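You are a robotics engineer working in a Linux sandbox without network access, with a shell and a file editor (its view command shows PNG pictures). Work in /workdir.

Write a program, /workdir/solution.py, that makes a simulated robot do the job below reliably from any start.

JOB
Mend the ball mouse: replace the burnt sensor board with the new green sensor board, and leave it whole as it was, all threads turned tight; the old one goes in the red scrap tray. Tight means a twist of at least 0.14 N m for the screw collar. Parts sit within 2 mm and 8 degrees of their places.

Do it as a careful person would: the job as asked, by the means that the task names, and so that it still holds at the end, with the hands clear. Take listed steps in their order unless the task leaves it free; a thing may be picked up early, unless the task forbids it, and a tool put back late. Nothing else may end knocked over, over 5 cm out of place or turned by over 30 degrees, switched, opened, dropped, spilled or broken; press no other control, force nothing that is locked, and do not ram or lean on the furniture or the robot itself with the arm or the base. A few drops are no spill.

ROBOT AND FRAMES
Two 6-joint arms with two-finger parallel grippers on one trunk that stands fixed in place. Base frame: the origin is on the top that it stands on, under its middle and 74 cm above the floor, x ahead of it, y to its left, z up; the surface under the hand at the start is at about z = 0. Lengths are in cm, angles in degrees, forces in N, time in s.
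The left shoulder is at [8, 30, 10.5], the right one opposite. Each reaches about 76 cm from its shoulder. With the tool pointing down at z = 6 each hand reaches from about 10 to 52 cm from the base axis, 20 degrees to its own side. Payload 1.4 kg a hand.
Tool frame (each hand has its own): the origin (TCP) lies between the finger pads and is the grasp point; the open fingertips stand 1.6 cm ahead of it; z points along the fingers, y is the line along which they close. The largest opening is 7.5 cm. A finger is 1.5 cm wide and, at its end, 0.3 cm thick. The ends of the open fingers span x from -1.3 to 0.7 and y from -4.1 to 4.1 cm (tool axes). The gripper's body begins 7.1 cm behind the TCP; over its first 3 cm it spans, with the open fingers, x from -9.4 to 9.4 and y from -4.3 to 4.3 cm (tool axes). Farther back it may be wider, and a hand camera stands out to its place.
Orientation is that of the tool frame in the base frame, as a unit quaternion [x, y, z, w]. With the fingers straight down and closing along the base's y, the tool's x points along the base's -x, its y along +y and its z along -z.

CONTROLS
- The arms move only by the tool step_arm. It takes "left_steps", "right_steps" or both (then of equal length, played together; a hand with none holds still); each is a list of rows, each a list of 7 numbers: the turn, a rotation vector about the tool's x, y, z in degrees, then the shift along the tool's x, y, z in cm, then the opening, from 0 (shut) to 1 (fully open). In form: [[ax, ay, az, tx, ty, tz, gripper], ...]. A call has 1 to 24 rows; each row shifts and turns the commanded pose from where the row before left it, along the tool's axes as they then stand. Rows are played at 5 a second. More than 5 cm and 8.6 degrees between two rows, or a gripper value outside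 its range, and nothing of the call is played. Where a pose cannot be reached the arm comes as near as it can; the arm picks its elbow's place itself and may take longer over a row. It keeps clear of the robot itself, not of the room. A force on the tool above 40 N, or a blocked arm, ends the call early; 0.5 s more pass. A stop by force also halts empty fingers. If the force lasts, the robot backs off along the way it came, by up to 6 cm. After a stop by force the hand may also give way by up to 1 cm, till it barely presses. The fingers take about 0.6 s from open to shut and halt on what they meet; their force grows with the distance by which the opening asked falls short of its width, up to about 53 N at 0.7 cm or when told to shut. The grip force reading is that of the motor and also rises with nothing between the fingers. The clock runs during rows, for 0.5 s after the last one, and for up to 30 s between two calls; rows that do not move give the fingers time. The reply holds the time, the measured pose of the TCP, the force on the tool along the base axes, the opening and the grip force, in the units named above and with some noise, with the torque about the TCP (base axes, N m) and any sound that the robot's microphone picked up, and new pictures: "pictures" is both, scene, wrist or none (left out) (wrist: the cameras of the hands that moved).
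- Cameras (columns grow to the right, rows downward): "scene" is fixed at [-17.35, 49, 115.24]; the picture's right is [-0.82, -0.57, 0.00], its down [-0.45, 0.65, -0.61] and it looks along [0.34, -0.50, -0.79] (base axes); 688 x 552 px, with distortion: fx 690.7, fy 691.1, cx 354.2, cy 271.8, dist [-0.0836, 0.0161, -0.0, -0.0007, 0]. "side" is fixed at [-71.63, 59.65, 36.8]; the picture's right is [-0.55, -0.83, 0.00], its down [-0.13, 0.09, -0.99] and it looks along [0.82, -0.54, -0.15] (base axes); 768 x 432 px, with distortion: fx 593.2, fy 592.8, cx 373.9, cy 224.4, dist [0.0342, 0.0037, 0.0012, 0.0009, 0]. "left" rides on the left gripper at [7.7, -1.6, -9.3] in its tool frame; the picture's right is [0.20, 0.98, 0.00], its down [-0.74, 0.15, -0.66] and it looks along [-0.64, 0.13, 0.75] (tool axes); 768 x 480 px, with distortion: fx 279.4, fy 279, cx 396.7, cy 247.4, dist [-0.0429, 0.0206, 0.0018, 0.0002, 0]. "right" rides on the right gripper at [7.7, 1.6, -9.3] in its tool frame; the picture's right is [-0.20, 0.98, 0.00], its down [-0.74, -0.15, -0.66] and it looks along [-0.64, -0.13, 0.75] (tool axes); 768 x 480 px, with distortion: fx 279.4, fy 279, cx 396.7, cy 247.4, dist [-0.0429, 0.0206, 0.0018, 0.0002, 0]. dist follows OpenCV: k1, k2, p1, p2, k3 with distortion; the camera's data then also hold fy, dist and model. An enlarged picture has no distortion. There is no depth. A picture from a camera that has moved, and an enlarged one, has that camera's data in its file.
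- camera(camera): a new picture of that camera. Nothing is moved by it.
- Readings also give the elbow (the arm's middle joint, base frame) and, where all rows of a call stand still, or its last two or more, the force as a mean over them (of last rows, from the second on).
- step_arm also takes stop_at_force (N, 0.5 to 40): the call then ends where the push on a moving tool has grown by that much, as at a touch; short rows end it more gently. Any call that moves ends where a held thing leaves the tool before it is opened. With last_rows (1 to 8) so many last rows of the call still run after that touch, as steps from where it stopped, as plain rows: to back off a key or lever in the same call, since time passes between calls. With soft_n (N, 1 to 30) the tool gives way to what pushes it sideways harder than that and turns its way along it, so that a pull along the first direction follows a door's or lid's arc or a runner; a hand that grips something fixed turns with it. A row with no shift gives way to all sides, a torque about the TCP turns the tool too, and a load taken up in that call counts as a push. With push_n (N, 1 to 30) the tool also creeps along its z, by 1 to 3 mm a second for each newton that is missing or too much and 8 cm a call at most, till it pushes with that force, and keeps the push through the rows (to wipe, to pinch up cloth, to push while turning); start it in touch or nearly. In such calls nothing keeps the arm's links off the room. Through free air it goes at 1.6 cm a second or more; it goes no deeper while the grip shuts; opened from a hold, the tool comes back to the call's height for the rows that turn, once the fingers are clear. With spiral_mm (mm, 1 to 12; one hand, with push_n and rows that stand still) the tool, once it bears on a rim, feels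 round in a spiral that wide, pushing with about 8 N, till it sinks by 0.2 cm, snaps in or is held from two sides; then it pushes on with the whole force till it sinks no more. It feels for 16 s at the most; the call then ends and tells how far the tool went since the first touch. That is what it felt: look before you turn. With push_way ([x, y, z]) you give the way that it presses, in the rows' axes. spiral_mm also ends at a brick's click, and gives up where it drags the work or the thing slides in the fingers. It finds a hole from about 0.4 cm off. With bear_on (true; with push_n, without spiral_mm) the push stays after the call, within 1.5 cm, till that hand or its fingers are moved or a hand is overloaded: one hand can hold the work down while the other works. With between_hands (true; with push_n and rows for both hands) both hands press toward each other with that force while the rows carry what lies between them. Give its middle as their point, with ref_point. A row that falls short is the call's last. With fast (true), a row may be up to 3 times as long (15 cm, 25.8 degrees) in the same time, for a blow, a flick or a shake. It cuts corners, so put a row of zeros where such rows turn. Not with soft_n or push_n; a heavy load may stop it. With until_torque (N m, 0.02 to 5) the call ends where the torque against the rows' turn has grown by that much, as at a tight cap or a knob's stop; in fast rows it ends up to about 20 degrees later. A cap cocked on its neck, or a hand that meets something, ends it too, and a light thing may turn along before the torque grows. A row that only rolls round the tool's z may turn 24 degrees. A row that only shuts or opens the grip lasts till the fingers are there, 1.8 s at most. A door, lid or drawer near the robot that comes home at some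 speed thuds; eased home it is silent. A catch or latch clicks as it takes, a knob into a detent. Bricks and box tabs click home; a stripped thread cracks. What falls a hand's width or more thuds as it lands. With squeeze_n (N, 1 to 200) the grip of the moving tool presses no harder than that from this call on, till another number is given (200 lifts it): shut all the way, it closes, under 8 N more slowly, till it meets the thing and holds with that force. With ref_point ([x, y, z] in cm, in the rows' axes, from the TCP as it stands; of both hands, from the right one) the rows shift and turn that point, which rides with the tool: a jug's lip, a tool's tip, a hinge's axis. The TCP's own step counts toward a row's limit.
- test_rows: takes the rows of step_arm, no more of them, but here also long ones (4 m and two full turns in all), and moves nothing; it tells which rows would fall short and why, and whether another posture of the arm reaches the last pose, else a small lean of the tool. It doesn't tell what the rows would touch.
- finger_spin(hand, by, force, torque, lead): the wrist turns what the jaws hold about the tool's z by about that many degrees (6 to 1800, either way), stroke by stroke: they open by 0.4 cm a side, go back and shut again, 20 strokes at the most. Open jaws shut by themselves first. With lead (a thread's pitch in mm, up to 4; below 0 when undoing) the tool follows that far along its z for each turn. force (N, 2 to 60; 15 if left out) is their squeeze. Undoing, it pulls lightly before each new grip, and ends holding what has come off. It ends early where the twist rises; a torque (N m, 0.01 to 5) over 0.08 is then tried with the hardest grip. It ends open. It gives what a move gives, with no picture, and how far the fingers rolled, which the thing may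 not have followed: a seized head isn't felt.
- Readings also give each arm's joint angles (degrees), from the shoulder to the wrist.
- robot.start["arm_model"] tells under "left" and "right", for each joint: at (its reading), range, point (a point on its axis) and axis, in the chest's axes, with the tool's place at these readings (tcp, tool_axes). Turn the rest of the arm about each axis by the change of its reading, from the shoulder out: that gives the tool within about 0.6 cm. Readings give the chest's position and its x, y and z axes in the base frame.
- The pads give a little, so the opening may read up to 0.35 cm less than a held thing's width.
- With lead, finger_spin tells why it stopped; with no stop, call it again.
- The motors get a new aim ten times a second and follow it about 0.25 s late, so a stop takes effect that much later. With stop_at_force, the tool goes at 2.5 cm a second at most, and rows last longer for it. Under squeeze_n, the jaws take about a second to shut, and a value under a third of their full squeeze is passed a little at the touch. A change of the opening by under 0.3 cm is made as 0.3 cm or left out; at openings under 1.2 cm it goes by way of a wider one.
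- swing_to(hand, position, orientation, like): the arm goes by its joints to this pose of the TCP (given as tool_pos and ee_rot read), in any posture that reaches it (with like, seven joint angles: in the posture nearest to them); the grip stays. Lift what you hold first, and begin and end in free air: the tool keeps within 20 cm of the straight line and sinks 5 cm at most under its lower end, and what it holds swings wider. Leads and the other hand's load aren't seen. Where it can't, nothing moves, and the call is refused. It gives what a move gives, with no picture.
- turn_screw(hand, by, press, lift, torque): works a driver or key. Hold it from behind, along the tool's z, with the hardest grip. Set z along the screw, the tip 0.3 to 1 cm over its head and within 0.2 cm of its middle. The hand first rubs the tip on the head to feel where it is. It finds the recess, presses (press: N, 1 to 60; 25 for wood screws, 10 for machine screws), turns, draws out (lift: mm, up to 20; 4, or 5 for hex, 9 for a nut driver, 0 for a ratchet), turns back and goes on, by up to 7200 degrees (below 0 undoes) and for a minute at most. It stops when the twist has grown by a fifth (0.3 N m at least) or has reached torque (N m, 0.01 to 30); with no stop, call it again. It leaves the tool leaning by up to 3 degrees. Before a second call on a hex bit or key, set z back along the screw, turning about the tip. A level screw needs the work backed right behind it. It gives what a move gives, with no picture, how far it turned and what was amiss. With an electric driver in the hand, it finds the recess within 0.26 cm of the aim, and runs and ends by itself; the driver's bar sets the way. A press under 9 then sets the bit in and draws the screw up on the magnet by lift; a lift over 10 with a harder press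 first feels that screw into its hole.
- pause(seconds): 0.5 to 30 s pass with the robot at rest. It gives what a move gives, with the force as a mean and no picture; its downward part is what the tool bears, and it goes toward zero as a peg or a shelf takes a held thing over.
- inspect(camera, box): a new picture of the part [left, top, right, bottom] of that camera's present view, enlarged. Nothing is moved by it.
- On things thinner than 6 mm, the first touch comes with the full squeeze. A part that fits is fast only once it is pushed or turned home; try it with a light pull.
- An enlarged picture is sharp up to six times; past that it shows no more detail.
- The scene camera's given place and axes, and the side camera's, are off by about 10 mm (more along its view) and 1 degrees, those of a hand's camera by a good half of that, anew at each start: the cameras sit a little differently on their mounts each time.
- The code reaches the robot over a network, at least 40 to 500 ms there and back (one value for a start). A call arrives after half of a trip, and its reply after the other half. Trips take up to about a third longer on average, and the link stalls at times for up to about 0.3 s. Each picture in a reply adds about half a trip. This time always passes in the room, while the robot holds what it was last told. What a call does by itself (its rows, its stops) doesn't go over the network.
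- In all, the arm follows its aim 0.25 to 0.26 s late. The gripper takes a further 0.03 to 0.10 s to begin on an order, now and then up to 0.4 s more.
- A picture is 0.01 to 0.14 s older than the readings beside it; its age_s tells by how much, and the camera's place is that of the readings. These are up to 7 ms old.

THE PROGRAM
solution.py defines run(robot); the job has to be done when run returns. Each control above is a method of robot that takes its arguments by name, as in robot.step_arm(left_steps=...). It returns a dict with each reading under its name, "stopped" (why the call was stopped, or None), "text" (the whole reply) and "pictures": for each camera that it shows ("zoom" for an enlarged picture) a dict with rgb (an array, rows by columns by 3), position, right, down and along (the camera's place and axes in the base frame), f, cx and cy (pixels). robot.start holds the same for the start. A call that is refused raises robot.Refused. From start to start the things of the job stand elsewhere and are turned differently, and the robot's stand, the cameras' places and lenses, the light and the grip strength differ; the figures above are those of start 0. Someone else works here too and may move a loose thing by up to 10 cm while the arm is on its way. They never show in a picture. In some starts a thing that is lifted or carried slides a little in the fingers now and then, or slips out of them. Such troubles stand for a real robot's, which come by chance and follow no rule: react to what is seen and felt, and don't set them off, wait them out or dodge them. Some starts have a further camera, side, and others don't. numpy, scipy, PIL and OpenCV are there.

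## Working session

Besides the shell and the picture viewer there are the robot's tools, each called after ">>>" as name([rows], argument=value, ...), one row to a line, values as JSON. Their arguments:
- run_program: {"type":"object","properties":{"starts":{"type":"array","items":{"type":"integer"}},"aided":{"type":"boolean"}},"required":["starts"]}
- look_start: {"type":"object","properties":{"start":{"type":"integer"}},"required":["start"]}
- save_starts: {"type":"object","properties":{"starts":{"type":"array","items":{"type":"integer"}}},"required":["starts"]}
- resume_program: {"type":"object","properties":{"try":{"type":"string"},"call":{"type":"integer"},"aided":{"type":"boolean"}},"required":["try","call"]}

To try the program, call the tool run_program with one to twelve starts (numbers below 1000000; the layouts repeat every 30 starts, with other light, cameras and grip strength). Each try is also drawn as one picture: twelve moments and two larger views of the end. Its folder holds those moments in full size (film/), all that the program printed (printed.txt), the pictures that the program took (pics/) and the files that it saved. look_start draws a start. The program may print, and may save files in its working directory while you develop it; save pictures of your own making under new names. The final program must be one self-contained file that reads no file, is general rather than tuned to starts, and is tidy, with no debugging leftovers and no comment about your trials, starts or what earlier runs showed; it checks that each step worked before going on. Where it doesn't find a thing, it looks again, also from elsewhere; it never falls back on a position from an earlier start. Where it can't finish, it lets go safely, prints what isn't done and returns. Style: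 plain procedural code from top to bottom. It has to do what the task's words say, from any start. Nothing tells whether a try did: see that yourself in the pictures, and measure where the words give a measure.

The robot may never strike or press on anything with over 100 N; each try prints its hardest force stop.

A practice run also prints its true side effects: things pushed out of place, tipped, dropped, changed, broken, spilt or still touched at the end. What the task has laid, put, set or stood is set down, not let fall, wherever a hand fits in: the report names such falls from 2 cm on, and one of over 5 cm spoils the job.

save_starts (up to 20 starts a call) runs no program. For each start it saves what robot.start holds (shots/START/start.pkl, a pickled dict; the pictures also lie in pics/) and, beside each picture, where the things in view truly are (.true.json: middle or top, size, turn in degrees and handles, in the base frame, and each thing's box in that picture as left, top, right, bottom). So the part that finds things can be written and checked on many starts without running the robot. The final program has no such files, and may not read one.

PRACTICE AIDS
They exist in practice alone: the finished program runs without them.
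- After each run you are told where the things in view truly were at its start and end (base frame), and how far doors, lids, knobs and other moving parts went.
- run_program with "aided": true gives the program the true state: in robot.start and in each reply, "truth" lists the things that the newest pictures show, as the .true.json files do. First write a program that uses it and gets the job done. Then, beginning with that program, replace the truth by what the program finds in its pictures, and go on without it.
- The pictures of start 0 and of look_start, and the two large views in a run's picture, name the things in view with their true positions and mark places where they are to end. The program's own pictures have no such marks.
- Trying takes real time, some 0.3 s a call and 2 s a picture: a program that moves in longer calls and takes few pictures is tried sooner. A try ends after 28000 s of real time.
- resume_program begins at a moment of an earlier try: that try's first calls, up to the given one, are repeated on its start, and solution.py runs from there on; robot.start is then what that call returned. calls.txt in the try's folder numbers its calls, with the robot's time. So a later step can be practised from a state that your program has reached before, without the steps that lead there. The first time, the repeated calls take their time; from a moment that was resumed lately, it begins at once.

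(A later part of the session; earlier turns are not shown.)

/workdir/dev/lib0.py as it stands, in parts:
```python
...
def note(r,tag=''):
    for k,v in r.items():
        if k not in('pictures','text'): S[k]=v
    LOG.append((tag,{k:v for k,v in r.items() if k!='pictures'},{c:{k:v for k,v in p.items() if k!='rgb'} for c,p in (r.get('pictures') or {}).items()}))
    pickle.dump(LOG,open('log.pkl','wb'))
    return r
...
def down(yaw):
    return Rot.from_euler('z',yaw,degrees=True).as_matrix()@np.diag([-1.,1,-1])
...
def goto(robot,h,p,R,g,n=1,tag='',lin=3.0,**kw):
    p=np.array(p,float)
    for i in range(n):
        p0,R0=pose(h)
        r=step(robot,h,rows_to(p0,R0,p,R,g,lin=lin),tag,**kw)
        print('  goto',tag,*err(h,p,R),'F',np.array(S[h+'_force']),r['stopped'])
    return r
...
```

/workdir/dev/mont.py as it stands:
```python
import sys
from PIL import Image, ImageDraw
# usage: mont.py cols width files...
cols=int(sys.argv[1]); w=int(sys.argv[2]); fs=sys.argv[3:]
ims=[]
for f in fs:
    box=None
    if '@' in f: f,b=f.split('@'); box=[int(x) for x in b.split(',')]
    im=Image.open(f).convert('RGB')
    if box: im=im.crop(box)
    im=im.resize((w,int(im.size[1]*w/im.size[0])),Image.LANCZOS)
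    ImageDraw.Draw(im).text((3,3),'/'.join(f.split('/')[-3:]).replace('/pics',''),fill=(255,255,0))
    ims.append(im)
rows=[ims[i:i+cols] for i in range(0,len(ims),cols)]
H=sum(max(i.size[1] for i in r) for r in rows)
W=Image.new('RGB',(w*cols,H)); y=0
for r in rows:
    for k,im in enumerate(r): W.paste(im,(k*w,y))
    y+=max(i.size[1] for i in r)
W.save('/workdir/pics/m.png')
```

>>> run_program(starts=[23], aided=true)

```text
start 23: the program ran to its end; ended at 130 s after 140 calls; force stops 0; side effects: none; picture: runs/006_start23/film.png
truly, at the start (base frame, cm): green sensor board middle [38.8, 16.3, 1.6], turned -51.0 degrees; red ball middle [25.8, 1.0, 6.7], turned -90.0 degrees; screw collar middle [25.8, 1.0, 4.6], turned -90.0 degrees; red scrap tray top [27.1, -26.9, 0.4], turned -91.0 degrees; scrap tray middle [27.1, -26.9, 1.4], turned -91.0 degrees; sensor rest middle [38.8, 16.3, 0.6], turned -51.0 degrees; ball ring middle [23.8, 20.0, 0.3], turned -90.0 degrees; leaflet middle [55.9, -9.7, 13.3], turned -86.0 degrees; thumb nut middle [35.8, 58.5, 0.6], turned -90.0 degrees; mouse base middle [25.8, 1.0, 1.9], turned -90.0 degrees
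truly, at the end (base frame, cm): green sensor board middle [38.8, 16.3, 1.6], turned -51.0 degrees; red ball middle [25.8, 1.0, 6.7], turned -90.0 degrees; screw collar middle [25.8, 1.0, 4.6], turned -90.0 degrees; red scrap tray top [27.1, -26.9, 0.4], turned -91.0 degrees; scrap tray middle [27.1, -26.9, 1.4], turned -91.0 degrees; sensor rest middle [38.8, 16.3, 0.6], turned -51.0 degrees; ball ring middle [23.8, 20.0, 0.3], turned -90.0 degrees; leaflet middle [55.9, -9.7, 13.3], turned -86.0 degrees; mouse base middle [25.8, 1.0, 1.9], turned -90.0 degrees
o  [ 0.1  -0.16  0.1 ] [-0.33 -0.17 -0.15] F [-0.8  1.3 -0.9] None
  goto  [-0.06  0.03  0.  ] [-0.3  -0.15  0.18] F [-0.8  2.4 -2.2] None
  goto  [ 0.01  0.04 -0.03] [-0.04  0.1   0.34] F [-3.6  3.9 -3.2] None
  goto  [ 0.   -0.17 -0.17] [ 0.67  0.03 -0.64] F [-2.4  3.4 -1.7] None
  goto  [0.04 0.   0.03] [-0.09  0.02  0.16] F [ 0.9 -1.1  0.2] None
  goto  [0.15 0.15 0.  ] [-0.39 -0.1   0.38] F [ 3.1 -4.4  2. ] None
  goto  [-0.02  0.01  0.08] [ 0.11  0.05 -0.09] F [-0.4  0.7 -1.2] None
  goto  [-0.01 -0.13 -0.18] [ 0.45  0.14 -0.52] F [-0.3  0.9 -1.1] None
  goto  [-0.01  0.02  0.01] [-0.13 -0.2  -0.06] F [ 2.9 -3.5  2.3] None
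  goto  [-0.01  0.01  0.06] [-0.52  0.19  0.62] F [ 1.7 -2.1  0.7] None
  goto  [-0.01  0.02  0.06] [ 0.02 -0.23 -0.15] F [-0.3  0.3  0.7] None
  goto  [-0.01  0.01 -0.18] [ -3.97  -2.95 -13.51] F [-0.8  2.  -1. ] None
  goto  [-0.1   0.08 -0.4 ] [ -3.57  -2.94 -10.37] F [ 1.9 -2.4  0.7] None
  goto  [-0.25  0.14 -0.22] [ 0.52  0.25 -0.29] F [-5.8  3.1 -3. ] None
  goto  [ 0.   -0.15  0.32] [-0.13 -0.09 -0.06] F [ 4.7 -1.5  1.3] None
  goto  [0.03 0.1  0.03] [-0.11  0.02  0.18] F [-1.5 -1.3  0.7] None
  goto  [-0.12 -0.05 -0.3 ] [ 0.27  0.5  -0.08] F [ 3.  -0.9 -0.2] None
  goto  [ 0.01  0.04 -0.04] [-0.05  0.34  0.28] F [-1.7 -0.1 -1.3] None
  goto  [ 0.19  0.08 -0.09] [ 0.08 -0.32  0.25] F [ 4.2 -0.9  0.6] None
  goto  [ 0.    0.01 -0.07] [ 0.26 -0.02 -0.  ] F [ 1.  -0.5  0.3] None
  goto  [-0.1   0.    0.15] [-0.34 -0.13 -0.15] F [ 3.9 -1.7  0.1] None
  goto  [-0.09  0.02  0.12] [-0.07  0.09  0.01] F [-4.8  3.  -1.1] None
  goto  [ 0.1  -0.1   0.17] [-0.2  -0.43 -0.4 ] F [ 4.9 -1.9  2.6] None
  goto  [-0.14  0.12 -0.06] [0.4  0.61 0.37] F [-0.8  1.8 -0.1] None
  goto  [ 0.2  -0.09  0.09] [-0.23 -0.41  0.25] F [ 1.9 -1.1  1.5] None
  goto  [ 0.   -0.12 -0.05] [-0.03 -0.11  0.03] F [ 2.5 -0.7  0.7] None
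  goto  [-0.08  0.07 -0.04] [ 0.17  0.59 -0.46] F [ 0.9 -0.3 -0.4] None
  goto  [-0.08 -0.06  0.04] [-0.09 -0.24 -0.  ] F [-2.2  0.8 -0.7] None
  goto  [0.31 0.03 0.02] [-0.13 -0.19  0.52] F [ 0.6 -0.4  0. ] None
  goto  [-0.06 -0.05 -0.01] [ 0.03 -0.16 -0.15] F [ 3.1 -2.4  0.9] None
  goto  [0.03 0.07 0.01] [0.03 0.16 0.36] F [ 0.4 -1.9  0.6] None
  goto  [-0.02 -0.09  0.02] [ 0.09  0.07 -0.3 ] F [ 1.3 -1.   0.2] None
  goto  [-0.19  0.03 -0.15] [-0.11  0.03 -0.22] F [ 0.2 -0.7 -1.4] None
  goto  [-0.21  0.17  0.25] [-0.03 -0.11 -0.11] F [-4.5  1.7 -2.6] None
  goto  [ 0.15 -0.1  -0.05] [ 0.23  0.11 -0.11] F [ 2.7 -0.1  1.8] None
```

```bash
cd /workdir; cat > dev/ld.py <<'EOF'
import pickle,glob,json,os,numpy as np
from PIL import Image
np.set_printoptions(precision=3,suppress=True,linewidth=170)
def load(run):
    run=glob.glob(f'/workdir/runs/{int(run):03d}_*')[0]
    L=pickle.load(open(run+'/log.pkl','rb'))
    fs=sorted(glob.glob(run+'/pics/*.png')); used=set(); out=[]; S={}
    for tag,r,pics in L:
        S={**S,**r}
        for c,p in pics.items():
            f=[f for f in fs if f.endswith('_'+c+'.png') and f not in used][0]; used.add(f)
            p=dict(p); p['file']=f; p['tag']=tag; p['S']=S; p['cam']=c
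            out.append(p)
    return out
def rgb(p):
    if 'rgb' not in p: p['rgb']=np.array(Image.open(p['file']).convert('RGB'))
    return p
EOF
python3 -c "
import sys; sys.path.insert(0,'dev')
from ld import *
for i,p in enumerate(load(6)): print(i,p['tag'],os.path.basename(p['file']),p['f'],end=' | ')
"
```

```text
0  000_scene.png 690.7 | 1  000_right.png 279.4 | 2  000_left.png 279.4 | 3  000_side.png 593.2 | 4 fing 003_zoom.png 883.4 | 5 fing 006_zoom.png 883.4 | 6 fing 008_zoom.png 883.4 | 7 fing 010_zoom.png 883.4 | 8 fing 012_zoom.png 883.4 | 9 base_full 017_right.png 279.4 | 10 base 018_zoom.png 462.6 | 11 base_full 022_right.png 279.4 | 12 base 023_zoom.png 465.1 | 13 base_full 026_right.png 279.4 | 14 base 027_zoom.png 458.8 | 15 base_full 031_right.png 279.4 | 16 base 032_zoom.png 466.6 | 17 base_full 036_right.png 279.4 | 18 base 037_zoom.png 473.4 | 19 base_full 041_right.png 279.4 | 20 base 042_zoom.png 487.4 | 21 fing 051_zoom.png 883.4 | 22 fing 053_zoom.png 883.4 | 23 fing 055_zoom.png 883.4 | 24 fing 057_zoom.png 883.4 | 25 fing 060_zoom.png 883.4 | 26 base_full 065_left.png 279.4 | 27 base 066_zoom.png 462.6 | 28 base_full 069_left.png 279.4 | 29 base 070_zoom.png 463.8 | 30 base_full 074_left.png 279.4 | 31 base 075_zoom.png 463.5 | 32 base_full 078_left.png 279.4 | 33 base 079_zoom.png 462.8 | 34 base_full 083_left.png 279.4 | 35 base 084_zoom.png 481.8 | 36 base_full 088_left.png 279.4 | 37 base 089_zoom.png 477.0 | 38 hyst 094_zoom.png 522.1 | 39 hyst 096_zoom.png 522.1 | 40 hyst 098_zoom.png 522.1 | 41 hyst 100_zoom.png 522.1 | 42 hyst 102_zoom.png 522.1 | 43 hyst 105_zoom.png 522.1 | 44 hyst 107_zoom.png 522.1 | 45 hyst 109_zoom.png 522.1 | 46 hyst 111_zoom.png 522.1 | 47 hyst 113_zoom.png 522.1 | 48 hyst 116_zoom.png 522.1 | 49 hyst 118_zoom.png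 522.1 | 50 board_full 123_left.png 279.4 | 51 board 124_zoom.png 1056.1 | 52 board_full 127_left.png 279.4 | 53 board 128_zoom.png 972.7 | 54 board_full 132_left.png 279.4 | 55 board 133_zoom.png 976.3 | 56 board_full 136_left.png 279.4 | 57 board 137_zoom.png 987.4 | 58 ring_full 143_left.png 279.4 | 59 ring 144_zoom.png 1107.3 | 60 ring_full 148_left.png 279.4 | 61 ring 149_zoom.png 1043.4 | 62 ring_full 152_left.png 279.4 | 63 ring 153_zoom.png 1040.1 | 64 ring_full 157_left.png 279.4 | 65 ring 158_zoom.png 1040.1 | 
```

```bash
cd /workdir; R=runs/006_start23/pics; python3 dev/mont.py 3 520 $R/003_zoom.png $R/008_zoom.png $R/012_zoom.png $R/018_zoom.png $R/075_zoom.png $R/089_zoom.png $R/124_zoom.png $R/128_zoom.png $R/137_zoom.png $R/144_zoom.png $R/051_zoom.png $R/060_zoom.png
```

```text
(no output)
```

View /workdir/pics/m.png

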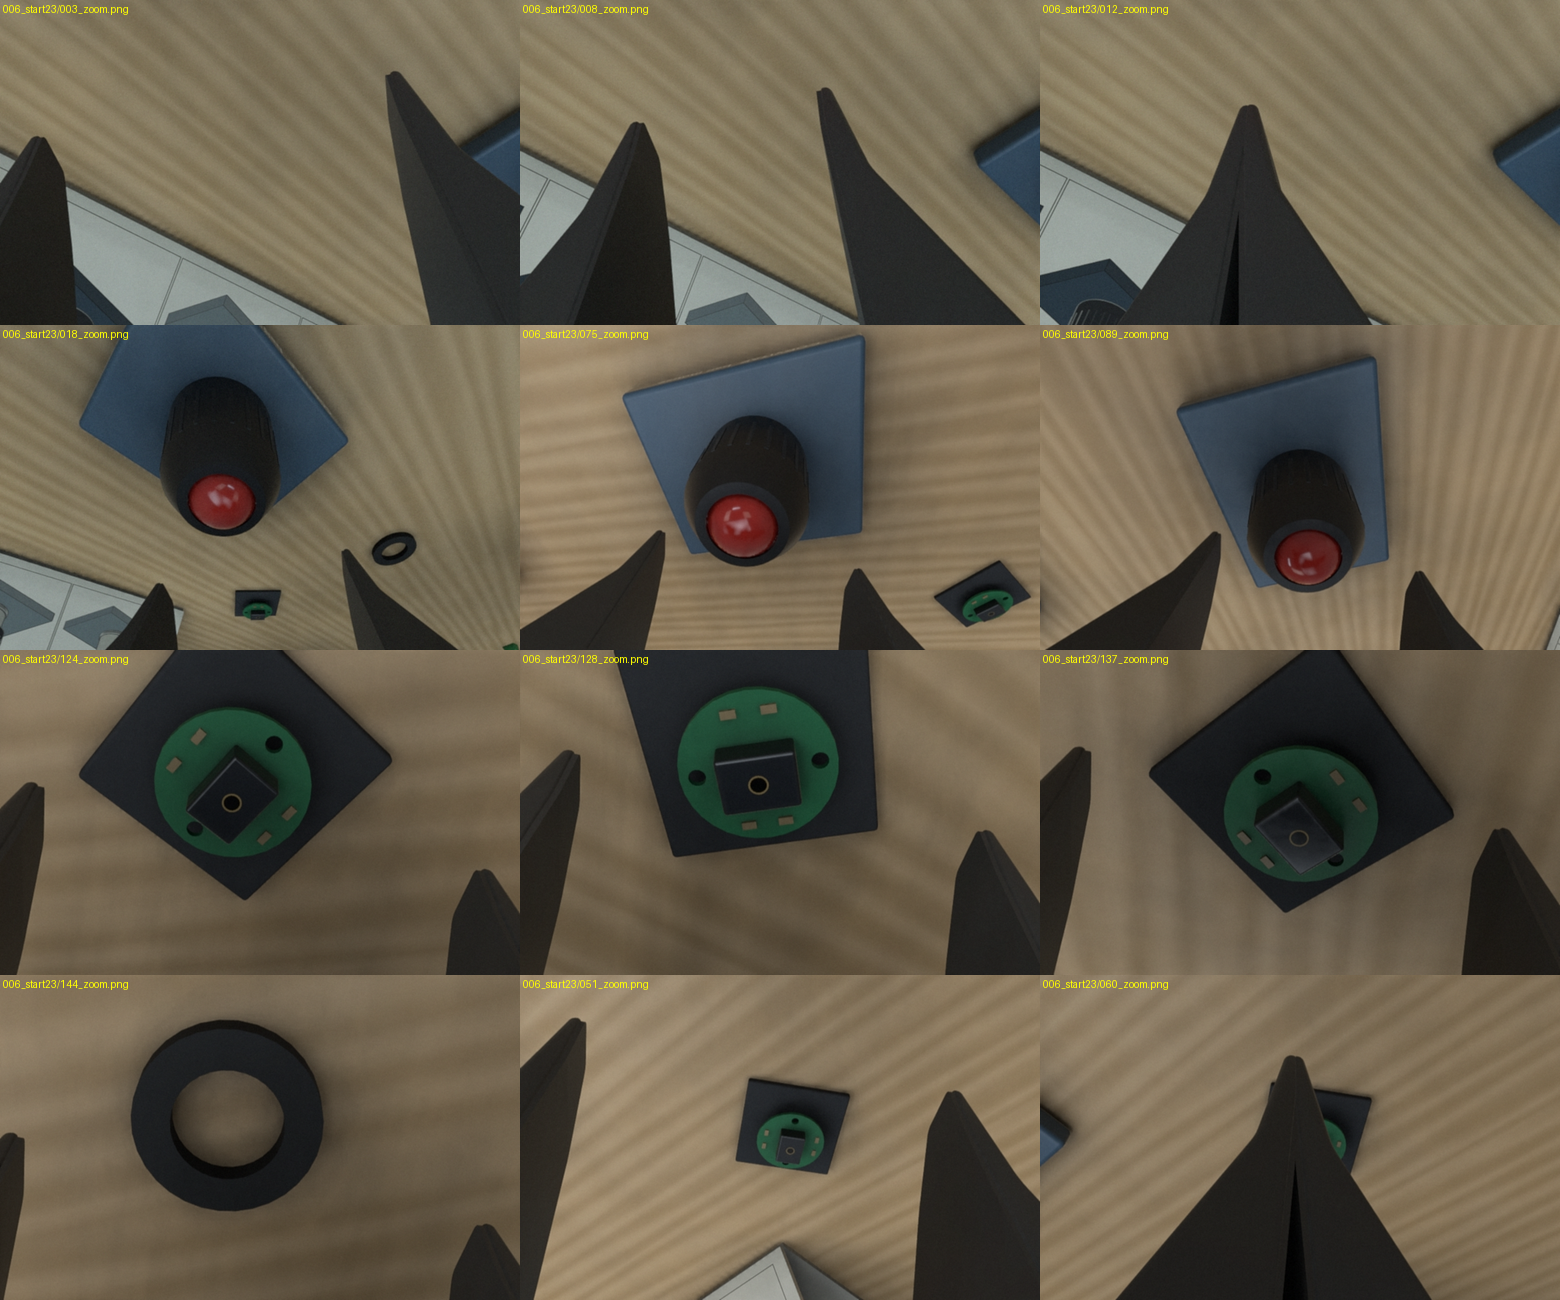

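```bash
cd /workdir; cat > dev/vis0.py <<'EOF'
import numpy as np, cv2
from scipy.spatial.transform import Rotation as Rot
from scipy.spatial import ConvexHull
def frame(R=np.eye(3),p=(0,0,0)):
    T=np.eye(4); T[:3,:3]=R; T[:3,3]=p; return T
def inv(T): return frame(T[:3,:3].T,-T[:3,:3].T@T[:3,3])
def app(T,P): return np.asarray(P,float)@T[:3,:3].T+T[:3,3]
def rz(a): return Rot.from_euler('z',a,degrees=True).as_matrix()
def rv(v): return Rot.from_rotvec(v,degrees=True).as_matrix()
def vec(R): return Rot.from_matrix(R).as_rotvec(degrees=True)
def camT(p):
    return frame(Rot.from_matrix(np.array([p['right'],p['down'],p['along']]).T).as_matrix(),p['position'])
def proj(p,C):
    C=np.asarray(C,float); x=C[...,0]/C[...,2]; y=C[...,1]/C[...,2]
    if 'dist' in p:
        k1,k2,p1,p2,k3=p['dist']; r=x*x+y*y; s=1+r*(k1+r*(k2+r*k3))
        x,y=x*s+2*p1*x*y+p2*(r+2*x*x),y*s+p1*(r+2*y*y)+2*p2*x*y
    return np.stack([x*p['f']+p['cx'],y*p.get('fy',p['f'])+p['cy']],-1)
def rays(p,uv):
    K=np.array([[p['f'],0,p['cx']],[0,p.get('fy',p['f']),p['cy']],[0,0,1.]])
    q=cv2.undistortPoints(np.asarray(uv,float).reshape(-1,1,2),K,np.array(p.get('dist',np.zeros(5)),float))[:,0]
    return np.c_[q,np.ones(len(q))]
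def ring(r,z,n=48,x=0,y=0):
    a=np.arange(n)*2*np.pi/n; return np.c_[x+r*np.cos(a),y+r*np.sin(a),np.full(n,z)]
def lathe(prof,n=48,x=0,y=0): return np.vstack([ring(r,z,n,x,y) for r,z in prof])
def ball(r,c,n=12): return lathe([(r*np.sin(a),c+r*np.cos(a)) for a in np.linspace(0,np.pi,n+1)],2*n)
def box(a,b,z0,z1,r=0):
    C=np.array([[sx*(a/2-r),sy*(b/2-r),z] for sx in(-1,1) for sy in(-1,1) for z in(z0+r,z1-r)])
    return C if not r else (C[:,None]+ball(r,0,8)[None]).reshape(-1,3)
def along(P,step):
    Q=np.roll(P,-1,0); L=np.linalg.norm(Q-P,axis=1); s=np.r_[0,np.cumsum(L)]
    n=max(8,int(s[-1]/step)); t=(np.arange(n)+.5)*s[-1]/n; i=np.searchsorted(s,t)-1
    D=(Q-P)[i]/L[i,None]
    return P[i]+D*(t-s[i])[:,None],D
def outline(P,Tco):
    C=app(Tco,P); return P[ConvexHull(C[:,:2]/C[:,2:]).vertices]
def planes(P):
    return np.unique(ConvexHull(P).equations.round(5),axis=0)
def hidden(E,eye,P,grow=0):
    a=E[:,:3]@eye+E[:,3]-grow; d=(P-eye)@E[:,:3].T
    with np.errstate(divide='ignore',invalid='ignore'): t=-a/d
    return np.where(d<0,t,0).max(1)<np.where(d>0,t,1).min(1).clip(max=1)
def samples(p,model,Tco,others=()):
    eye=inv(Tco)[:3,3]; PP=[];NN=[];WW=[];II=[]
    for k,(kind,pts,w,step) in enumerate(model['edges']):
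        loop=outline(pts,Tco) if kind=='hull' else pts
        P,D=along(loop,step)
        L=proj(p,app(Tco,loop)); sg=np.sign(np.sum(L[:,0]*np.roll(L[:,1],-1)-L[:,1]*np.roll(L[:,0],-1)))
        t=proj(p,app(Tco,P+D*1e-3))-proj(p,app(Tco,P)); t/=np.linalg.norm(t,axis=1)[:,None]+1e-12
        PP.append(P);NN.append(sg*np.c_[t[:,1],-t[:,0]]);WW.append(np.tile(w,(len(P),1)));II.append(np.full(len(P),k))
    P,N,W,I=map(np.concatenate,(PP,NN,WW,II))
    uv=proj(p,app(Tco,P)); H,Wd=p['rgb'].shape[:2]
    ok=(uv>3).all(1)&(uv<[Wd-4,H-4]).all(1)
    for E in model['solids']: ok&=~hidden(E,eye,P,-0.02)
    for E,T,g in others: ok&=~hidden(E,inv(T)[:3,3],app(inv(T)@Tco,P),g)
    return P[ok],N[ok],W[ok],I[ok]
def seek(p,uv,N,W,reach):
    if 'soft' not in p: p['soft']=cv2.GaussianBlur(p['rgb'].astype(np.float32),(0,0),0.8)
    s=np.arange(-reach-2,reach+3); Tn=np.c_[-N[:,1],N[:,0]]
    prof=0
    for o in(-2,0,2):
        X=(uv[:,None]+N[:,None]*s[None,:,None]+o*Tn[:,None]).astype(np.float32)
        prof=prof+cv2.remap(p['soft'],X[...,0],X[...,1],cv2.INTER_LINEAR,borderMode=cv2.BORDER_REPLICATE)/3
    d=prof[:,2:]-prof[:,:-2]; m=(prof[:,2:]+prof[:,:-2])/2+25
    g=np.where(W.any(1)[:,None],np.einsum('nsc,nc->ns',d/m,W),np.linalg.norm(d/m,axis=2)/1.7)
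    s=s[1:-1]
    peak=(g[:,1:-1]>=g[:,:-2])&(g[:,1:-1]>=g[:,2:])
    sc=np.where(peak,g[:,1:-1],0)*np.exp(-.5*(s[1:-1]/reach)**2)
    i=sc.argmax(1)+1; k=np.arange(len(uv)); a,b,c=g[k,i-1],g[k,i],g[k,i+1]
    return s[i]+np.clip((a-c)/(2*(a-2*b+c)-1e-9),-1,1),np.where(sc.max(1)>0,b,0)
def nudge(Tco,x,piv):
    R=rv(x[:3]); return Tco@frame(R,piv-R@piv+x[3:])
def fit(p,model,Tco,reaches,sig=(3,3,3,1,1,1),others=(),thr=0.04,dbg=None,noise=1.0):
    piv=np.array(model.get('piv',(0,0,0)),float); x=np.zeros(6); T0=Tco; sig=np.array(sig,float)
    for reach in reaches:
        Tco=nudge(T0,x,piv)
        P,N,W,I=samples(p,model,Tco,others)
        uv=proj(p,app(Tco,P)); off,g=seek(p,uv,N,W,reach); tgt=uv+N*off[:,None]
        w0=np.clip(g/thr-1,0,1)
        def res(x): return ((proj(p,app(nudge(T0,x,piv),P))-tgt)*N).sum(1)
        J=np.stack([(res(x+e*1e-4)-res(x))/1e-4 for e in np.eye(6)],1)
        for c in np.geomspace(reach*1.5,max(1.5,reach/4),6):
            r=res(x); w=w0*np.clip(1-(r/c)**2,0,1)**2/max(noise,reach/4)**2
            A=J.T@(J*w[:,None])+np.diag(sig**-2.)
            x=x-np.linalg.solve(A,J.T@(w*r)+x/sig**2)
    r=res(x); good=(np.abs(r)<1.5)&(w0>.3)
    if dbg is not None: dbg.update(uv=proj(p,app(nudge(T0,x,piv),P)),tgt=tgt,good=good,r=r,I=I,sd=np.sqrt(np.diag(np.linalg.inv(A))),x=x,g=g,P=P,N=N)
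    return nudge(T0,x,piv),good.mean()
def draw(p,d,name,scale=1):
    im=cv2.resize(p['rgb'],None,fx=scale,fy=scale,interpolation=cv2.INTER_CUBIC)
    im=(255*(im/255.)**0.7).astype(np.uint8)
    for u,t,g in zip(d['uv'],d['tgt'],d['good']):
        cv2.circle(im,tuple((((u+.5)*scale-.5)*16).round().astype(int)),20,(0,255,0) if g else (255,0,0),-1,cv2.LINE_AA,4)
    cv2.imwrite(name,im[...,::-1])
EOF
cat > dev/t1.py <<'EOF'
import sys; sys.path.insert(0,'dev')
from ld import *; from vis0 import *
L=load(6); B=frame(np.eye(3),[25.8,1,0])
COL=lathe([(2.85,1.6),(2.85,6),(2.0,7.5)])
def model(z0=0.2,z1=1.4,r=0.2):
    return dict(edges=[('hull',box(10,12,z0,z1,r),(.5,0,-.5),0.25)],solids=[planes(COL*[1.03,1.03,1])])
M=model(); k=0
for p in L:
    if p['tag'] in('base','hyst'):
        rgb(p); d={}
        T0=inv(camT(p))@B
        T,q=fit(p,M,T0,(30,20,10,5,3),dbg=d,thr=0.02)
        E=B@inv(T)@inv(camT(p))
        h='left' if int(os.path.basename(p['file'])[:3])>45 else 'right'
        tcp=np.array(p['S'][h+'_tool_pos'])
        print(p['tag'],h,tcp,'q %.2f'%q,'rot',vec(E[:3,:3]),'dcam',app(E,p['position'])-p['position'],'dtcp',app(E,tcp)-tcp,'rms %.2f'%d['r'][d['good']].std())
        draw(p,d,f'pics/d{k}.png'); k+=1
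EOF
python3 dev/t1.py; python3 dev/mont.py 2 768 pics/d{1,4,8,11}.png
```

```text
base right [25.88  1.15 13.11] q 0.39 rot [ 2.309 -0.685 -0.307] dcam [-1.684 -0.126 -0.182] dtcp [-1.561  0.113  0.209] rms 0.13
base right [25.81  0.93 10.95] q 0.42 rot [ 2.261 -0.264 -0.653] dcam [-1.471  0.201 -0.344] dtcp [-1.358  0.472 -0.064] rms 0.19
base right [25.9   1.13 11.53] q 0.14 rot [ 0.36  -0.385 -1.754] dcam [ 0.262  1.5   -0.026] dtcp [0.589 1.459 0.051] rms 0.42
base right [25.83  0.92 11.69] q 0.36 rot [ 3.678 -0.951 -0.251] dcam [-1.257 -0.25   0.111] dtcp [-1.109  0.225  0.488] rms 0.19
base right [25.81  1.05 11.97] q 0.05 rot [-0.001 -0.407  0.085] dcam [-0.292 -0.158 -0.151] dtcp [-0.245 -0.16  -0.16 ] rms 0.57
base right [25.73  0.99 12.12] q 0.33 rot [-0.693 -1.448 -1.156] dcam [-0.821  0.348  0.511] dtcp [-0.614  0.068  0.737] rms 0.26
base left [25.9   0.84 13.1 ] q 1.00 rot [2.575 2.502 2.214] dcam [1.125 0.048 0.023] dtcp [ 1.081  0.644 -0.6  ] rms 0.24
base left [25.81  1.04 10.97] q 0.97 rot [2.74  2.067 2.504] dcam [ 1.23  -0.118 -0.086] dtcp [ 1.164  0.578 -0.588] rms 0.26
base left [25.84  1.   11.53] q 0.38 rot [ 2.843 -1.733  2.407] dcam [ 0.177 -1.037 -1.015] dtcp [ 0.54  -0.266 -0.889] rms 0.25
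base left [25.78  1.01 11.58] q 0.94 rot [2.31  2.622 2.474] dcam [ 0.954  0.19  -0.152] dtcp [ 0.956  0.651 -0.643] rms 0.31
base left [25.79  1.02 12.01] q 0.30 rot [-1.334 -0.654  1.787] dcam [ 0.665 -1.088 -1.782] dtcp [ 0.737 -1.02  -1.703] rms 0.37
base left [25.79  1.02 12.06] q 0.97 rot [2.314 1.832 2.591] dcam [ 0.259  0.395 -0.424] dtcp [ 0.392  0.695 -0.754] rms 0.30
hyst left [25.49  1.46 11.26] q 0.95 rot [2.966 1.5   2.548] dcam [ 1.192 -0.445 -0.211] dtcp [ 1.148  0.28  -0.586] rms 0.31
hyst left [25.29  1.85 11.42] q 0.94 rot [2.993 1.534 2.579] dcam [ 1.197 -0.424 -0.201] dtcp [ 1.145  0.31  -0.577] rms 0.30
hyst left [25.38  1.68 11.55] q 0.95 rot [2.919 1.469 2.558] dcam [ 1.174 -0.403 -0.218] dtcp [ 1.137  0.315 -0.588] rms 0.31
hyst left [25.66  1.26 11.59] q 0.96 rot [2.953 1.622 2.575] dcam [ 1.229 -0.436 -0.186] dtcp [ 1.172  0.287 -0.576] rms 0.27
hyst left [25.87  1.31 11.54] q 0.95 rot [2.935 1.561 2.578] dcam [ 1.211 -0.421 -0.179] dtcp [ 1.165  0.299 -0.562] rms 0.25
hyst left [26.2   1.5  11.55] q 0.96 rot [2.86  1.57  2.588] dcam [ 1.205 -0.434 -0.179] dtcp [ 1.158  0.275 -0.557] rms 0.25
hyst left [26.08  1.35 11.56] q 0.95 rot [2.88  1.556 2.823] dcam [ 1.294 -0.338 -0.19 ] dtcp [ 1.271  0.393 -0.57 ] rms 0.25
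hyst left [25.83  1.2  11.56] q 0.96 rot [2.915 1.57  2.793] dcam [ 1.319 -0.368 -0.209] dtcp [ 1.292  0.368 -0.594] rms 0.26
hyst left [25.74  1.37 11.33] q 0.95 rot [2.928 1.569 2.771] dcam [ 1.288 -0.346 -0.201] dtcp [ 1.252  0.39  -0.58 ] rms 0.26
hyst left [25.62  1.5  10.87] q 0.95 rot [2.981 1.596 2.721] dcam [ 1.314 -0.359 -0.232] dtcp [ 1.263  0.385 -0.613] rms 0.28
hyst left [25.63  1.48 11.06] q 0.95 rot [2.969 1.621 2.765] dcam [ 1.297 -0.361 -0.2  ] dtcp [ 1.246  0.383 -0.582] rms 0.28
hyst left [25.79  1.22 11.54] q 0.96 rot [2.922 1.6   2.776] dcam [ 1.325 -0.36  -0.212] dtcp [ 1.288  0.378 -0.598] rms 0.24
```

View /workdir/pics/m.png

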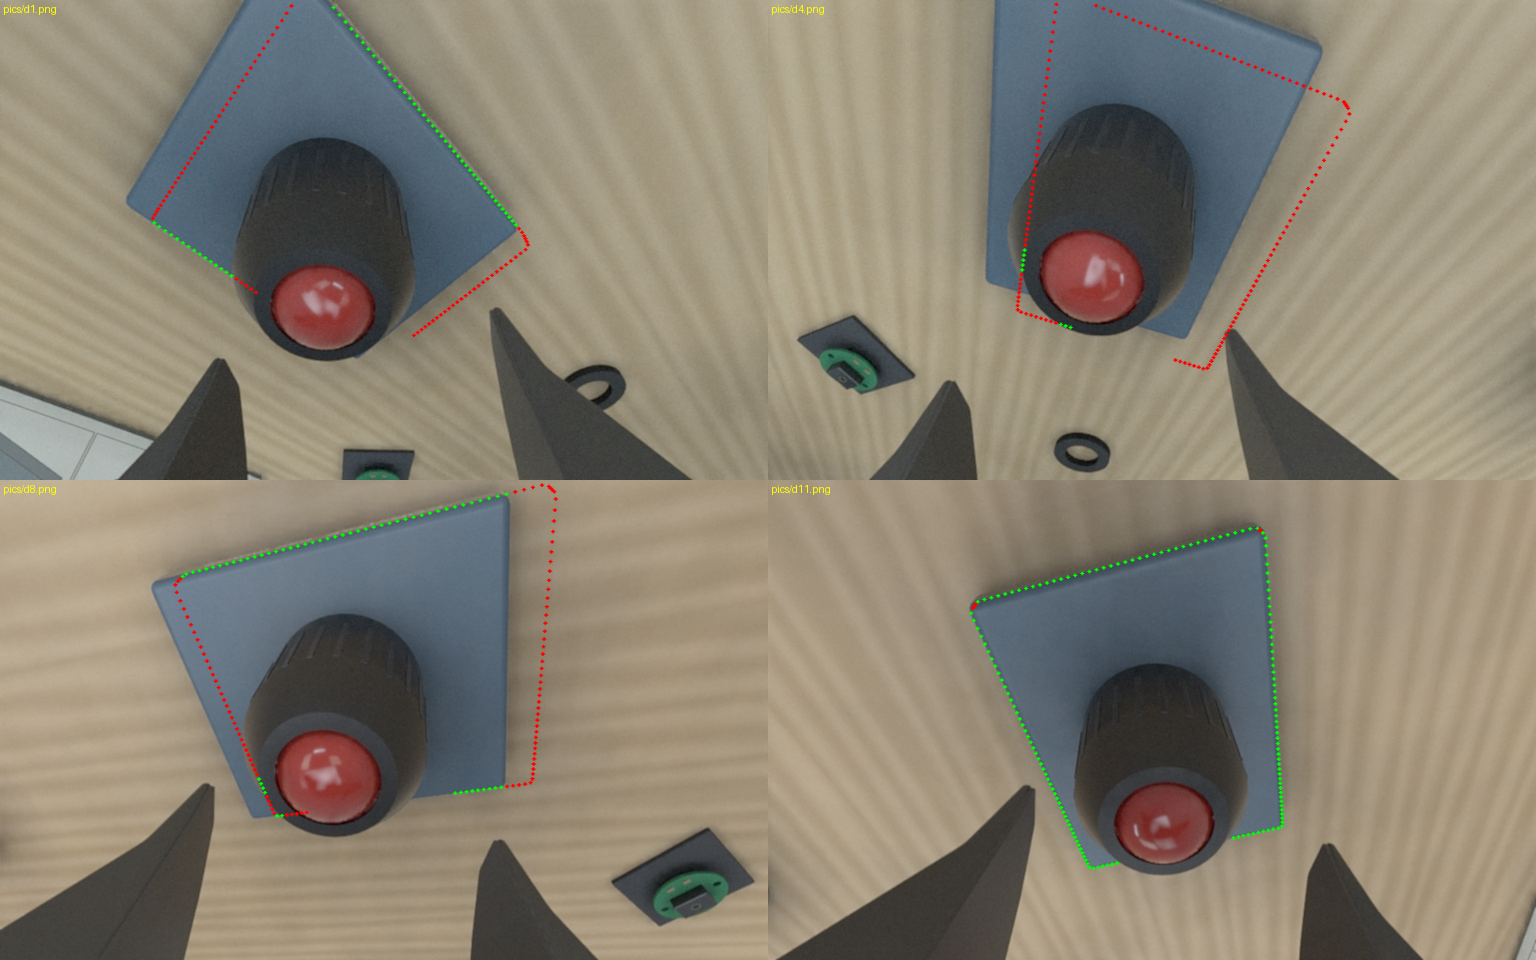

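```bash
cd /workdir; cat > dev/e3.py <<'EOF'
def run(robot):
    note(robot.start)
    c=robot.start['pictures']['side']; print(c['position'])
    h='left'; P=np.array([27,16,9.])
    az=np.degrees(np.arctan2(*(P-c['position'])[1::-1])); print(az)
    goto(robot,h,[32,24,14],down(0),1)
    for yaw,g in ((az,0.3),(az-90,0.3),(az-90,0.)):
        goto(robot,h,P,down(yaw),g,n=3)
        d=P+[0,0,2]-c['position']; z=d@c['along']
        u=np.array([d@c['right'],d@c['down']])/z*c['f']+[c['cx'],c['cy']]
        r=note(robot.inspect(camera='side',box=[int(u[0]-64),int(u[1]-36),int(u[0]+64),int(u[1]+36)]),'f')
        print(r['text'],z/r['pictures']['zoom']['f'])
    d=np.array([25.8,-4,4])-c['position']; z=d@c['along']
    u=np.array([d@c['right'],d@c['down']])/z*c['f']+[c['cx'],c['cy']]
    goto(robot,h,[32,24,14],down(0),1)
    r=note(robot.inspect(camera='side',box=[int(u[0]-64),int(u[1]-36),int(u[0]+64),int(u[1]+36)]),'f')
    print(r['text'],z/r['pictures']['zoom']['f'])
EOF
cat dev/lib0.py dev/e3.py > solution.py; python3 -c "
import pickle
for i in range(30):
    s=pickle.load(open(f'shots/{i}/start.pkl','rb')); p=s['pictures'].get('side'); print(i,p and (p['position'],p['f']),s['pictures']['left']['f'],s['pictures']['right']['f'],s['pictures']['left']['rgb'].shape, s['pictures']['scene']['f'])
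"
```

```text
0 (array([-71.63,  59.65,  36.8 ]), 593.2) 279.4 279.4 (480, 768, 3) 690.7
1 (array([-12.42,  65.8 ,  44.39]), 593.2) 279.4 279.4 (480, 768, 3) 690.7
2 (array([-24.74,  59.82,  46.12]), 593.2) 279.4 279.4 (480, 768, 3) 690.7
3 (array([ 7.36, 76.41, 35.57]), 593.2) 279.4 279.4 (480, 768, 3) 690.7
4 (array([ -78.6 , -100.23,   52.72]), 593.2) 279.4 279.4 (480, 768, 3) 690.7
5 (array([ 12.09, -77.96,  40.55]), 593.2) 279.4 279.4 (480, 768, 3) 690.7
6 (array([21.21, 75.48, 41.82]), 593.2) 279.4 279.4 (480, 768, 3) 690.7
7 (array([-29.31,  94.24,  44.9 ]), 593.2) 279.4 279.4 (480, 768, 3) 690.7
8 (array([ -70.27, -113.84,   61.82]), 593.2) 279.4 279.4 (480, 768, 3) 690.7
9 (array([-83.97, 100.88,  58.48]), 593.2) 279.4 279.4 (480, 768, 3) 564.0
10 (array([-27.76, -61.35,  40.91]), 593.2) 279.4 279.4 (480, 768, 3) 690.7
11 (array([-43.75,  79.71,  57.19]), 593.2) 279.4 279.4 (480, 768, 3) 690.7
12 (array([15.61, 74.91, 33.09]), 593.2) 279.4 279.4 (480, 768, 3) 690.7
13 (array([-30.6 , -50.7 ,  50.06]), 593.2) 279.4 279.4 (480, 768, 3) 690.7
14 (array([-52.46,  75.06,  54.74]), 593.2) 279.4 279.4 (480, 768, 3) 616.3
15 (array([ -64.16, -111.24,   77.58]), 593.2) 279.4 279.4 (480, 768, 3) 690.7
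16 (array([-52.84,  83.66,  56.01]), 593.2) 279.4 279.4 (480, 768, 3) 690.7
17 (array([ 7.6 , 75.18, 30.77]), 593.2) 279.4 279.4 (480, 768, 3) 690.7
18 (array([17.61, 74.4 , 43.72]), 593.2) 279.4 279.4 (480, 768, 3) 690.7
19 (array([-29.73, -58.32,  33.19]), 593.2) 279.4 279.4 (480, 768, 3) 636.4
20 (array([ -84.93, -107.22,   58.85]), 593.2) 279.4 279.4 (480, 768, 3) 618.2
21 (array([16.05, 74.45, 40.03]), 593.2) 279.4 279.4 (480, 768, 3) 690.7
22 (array([-57.97, -79.13,  53.87]), 593.2) 279.4 279.4 (480, 768, 3) 690.7
23 (array([-26.47,  58.89,  33.3 ]), 593.2) 279.4 279.4 (480, 768, 3) 690.7
24 (array([ -68.42, -114.17,   60.17]), 593.2) 279.4 279.4 (480, 768, 3) 690.7
25 (array([  17.44, -105.54,   50.43]), 593.2) 279.4 279.4 (480, 768, 3) 690.7
26 (array([-18.49,  58.07,  43.8 ]), 593.2) 279.4 279.4 (480, 768, 3) 670.4
27 (array([13.85, 72.22, 44.17]), 593.2) 279.4 279.4 (480, 768, 3) 690.7
28 (array([28.53, 75.51, 43.04]), 593.2) 279.4 279.4 (480, 768, 3) 690.7
29 (array([-90.07,  95.93,  67.19]), 593.2) 279.4 279.4 (480, 768, 3) 616.0
```

>>> run_program(starts=[20], aided=true)

```text
start 20: the program ran to its end; ended at 16 s after 15 calls; force stops 0; side effects: none; picture: runs/007_start20/film.png
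truly, at the start (base frame, cm): green sensor board middle [31.8, 12.7, 1.6], turned -112.0 degrees; red ball middle [25.8, -4.0, 6.7], turned -90.0 degrees; screw collar middle [25.8, -4.0, 4.6], turned -90.0 degrees; red scrap tray top [24.2, -21.7, 0.4], turned -95.0 degrees; scrap tray middle [24.2, -21.7, 1.4], turned -95.0 degrees; sensor rest middle [31.8, 12.7, 0.6], turned -112.0 degrees; ball ring middle [23.8, 15.0, 0.3], turned -90.0 degrees; volume knob middle [28.8, 49.5, 0.8], turned -90.0 degrees; thumb nut middle [35.8, 53.5, 0.6], turned -90.0 degrees; leaflet middle [48.6, -0.6, 13.3], turned -90.0 degrees; mouse base middle [25.8, -4.0, 1.9], turned -90.0 degrees
truly, at the end (base frame, cm): green sensor board middle [31.8, 12.7, 1.6], turned -112.0 degrees; red ball middle [25.8, -4.0, 6.7], turned -90.0 degrees; screw collar middle [25.8, -4.0, 4.6], turned -90.0 degrees; red scrap tray top [24.2, -21.7, 0.4], turned -95.0 degrees; sensor rest middle [31.8, 12.7, 0.6], turned -112.0 degrees; ball ring middle [23.8, 15.0, 0.3], turned -90.0 degrees; scrap tray middle [24.2, -21.7, 1.4], turned -95.0 degrees; volume knob middle [28.8, 49.5, 0.8], turned -90.0 degrees; leaflet middle [48.6, -0.6, 13.3], turned -90.0 degrees; mouse base middle [25.8, -4.0, 1.9], turned -90.0 degrees; thumb nut middle [35.8, 53.5, 0.6], turned -90.0 degrees
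[ -84.93 -107.22   58.85]
47.74876884905008
  goto  [ 0.08 -0.13 -0.13] [-0.34  0.   -0.23] F [1.7 0.7 1.6] None
  goto  [-0.1   0.3   0.06] [0.36 0.03 0.26] F [ 4.4 -2.7  1.1] None
  goto  [-0.13 -0.01  0.03] [ 0.3  -0.12  0.05] F [-0.8  0.2  0.7] None
  goto  [ 0.02 -0.06 -0.03] [-0.21 -0.09  0.05] F [-1.8  0.6 -0.5] None
6.01 times; it has an f, cx and cy of its own 0.04841492631992591
  goto  [ 0.17 -0.15  0.01] [-0.17  0.19  0.31] F [-0.4  1.2 -1.1] None
  goto  [ 0.08 -0.03 -0.07] [ 0.21 -0.08 -0.31] F [ 4.1 -2.4  1.2] None
  goto  [-0.01  0.09  0.  ] [-0.04 -0.11 -0.05] F [ 3.1 -2.   1.9] None
6.01 times; it has an f, cx and cy of its own 0.04841492631992591
  goto  [-0.05  0.05 -0.01] [ 0.11 -0.04 -0.2 ] F [ 0.   0.8 -0.8] None
  goto  [-0.1  -0.07  0.  ] [-0.17  0.19 -0.05] F [ 0.9 -0.2  0.6] None
  goto  [-0.01 -0.01 -0.02] [-0.17  0.19  0.05] F [-1.6  1.  -0.4] None
6.01 times; it has an f, cx and cy of its own 0.04841492631992591
  goto  [ 0.06 -0.04  0.  ] [ 0.23 -0.34 -0.34] F [ 1.5 -0.9  0.5] None
6.00 times; it has an f, cx and cy of its own 0.045099482642399734
```

```bash
cd /workdir; sed -i 's/P=np.array(\[27,16,9.\])/P=np.array([28,42,14.])/; s/25.8,-4,4/30.8,1,4/; s/goto(robot,h,\[32,24,14\],down(0),1)/goto(robot,h,[30,42,14],down(0),1)/; s/((az,0.3),(az-90,0.3),(az-90,0.))/((az,0.3),(az+90,0.3),(az+90,0.))/; s/u\[0\]-64/u[0]-112/g; s/u\[0\]+64/u[0]+112/g; s/u\[1\]-36/u[1]-63/g; s/u\[1\]+36/u[1]+63/g' dev/e3.py; cat dev/lib0.py dev/e3.py > solution.py
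```

```text
(no output)
```

>>> run_program(starts=[17], aided=true)

```text
start 17: the program ran to its end; ended at 18 s after 15 calls; force stops 0; side effects: none; picture: runs/008_start17/film.png
truly, at the start (base frame, cm): green sensor board middle [38.3, 23.0, 1.6], turned -100.0 degrees; red ball middle [30.8, 1.0, 6.7], turned -90.0 degrees; screw collar middle [30.8, 1.0, 4.6], turned -90.0 degrees; red scrap tray top [28.3, -23.1, 0.4], turned -72.0 degrees; sensor rest middle [38.3, 23.0, 0.6], turned -100.0 degrees; scrap tray middle [28.3, -23.1, 1.4], turned -72.0 degrees; ball ring middle [28.8, 20.0, 0.3], turned -90.0 degrees; volume knob middle [33.8, 54.5, 0.8], turned -90.0 degrees; leaflet middle [57.6, -4.8, 13.3], turned -98.0 degrees; thumb nut middle [40.8, 58.5, 0.6], turned -90.0 degrees; mouse base middle [30.8, 1.0, 1.9], turned -90.0 degrees
truly, at the end (base frame, cm): green sensor board middle [38.3, 23.0, 1.6], turned -100.0 degrees; red ball middle [30.8, 1.0, 6.7], turned -90.0 degrees; screw collar middle [30.8, 1.0, 4.6], turned -90.0 degrees; red scrap tray top [28.3, -23.1, 0.4], turned -72.0 degrees; scrap tray middle [28.3, -23.1, 1.4], turned -72.0 degrees; volume knob middle [33.8, 54.5, 0.8], turned -90.0 degrees; thumb nut middle [40.8, 58.5, 0.6], turned -90.0 degrees; sensor rest middle [38.3, 23.0, 0.6], turned -100.0 degrees; ball ring middle [28.8, 20.0, 0.3], turned -90.0 degrees; leaflet middle [57.6, -4.8, 13.3], turned -98.0 degrees; mouse base middle [30.8, 1.0, 1.9], turned -90.0 degrees
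[ 7.6  75.18 30.77]
-58.415626536232054
  goto  [ 0.13 -0.21 -0.04] [0.11 0.23 0.11] F [5.  0.8 2.4] None
  goto  [-0.01  0.29  0.07] [-0.11 -0.2   0.26] F [ 2.  -0.5  1.2] None
  goto  [-0.13  0.03 -0.07] [-0.26  0.01 -0.15] F [0.6 1.1 0.3] None
  goto  [-0.04 -0.07 -0.07] [ 0.27  0.24 -0.15] F [-2.2  1.5 -1.9] None
3.45 times; it has an f, cx and cy of its own 0.019462832307842563
  goto  [ 0.06 -0.09  0.12] [-0.11 -0.03 -0.48] F [-1.5 -1.5  0.2] None
  goto  [0.04 0.09 0.13] [-0.05 -0.25 -0.01] F [ 0.1 -0.3  0. ] None
  goto  [ 0.02  0.01 -0.01] [-0.08 -0.14  0.1 ] F [ 0.  -0.3  0.1] None
3.45 times; it has an f, cx and cy of its own 0.019462832307842563
  goto  [ 0.03 -0.02 -0.07] [0.22 0.06 0.57] F [-0.4 -0.4 -0.1] None
  goto  [-0.03  0.04 -0.07] [ 0.22  0.06 -0.01] F [ 0.5 -0.8  0. ] None
  goto  [-0.01 -0.02 -0.04] [-0.22 -0.06 -0.12] F [-0.8 -0.7 -0.8] None
3.45 times; it has an f, cx and cy of its own 0.019462832307842563
  goto  [-0.17 -0.06  0.05] [-0.23  0.    0.11] F [-3.  -0.5 -1.6] None
3.43 times; it has an f, cx and cy of its own 0.04017060863585008
```

```bash
cd /workdir; python3 dev/mont.py 2 768 runs/008*/pics/*zoom.png
```

```text
(no output)
```

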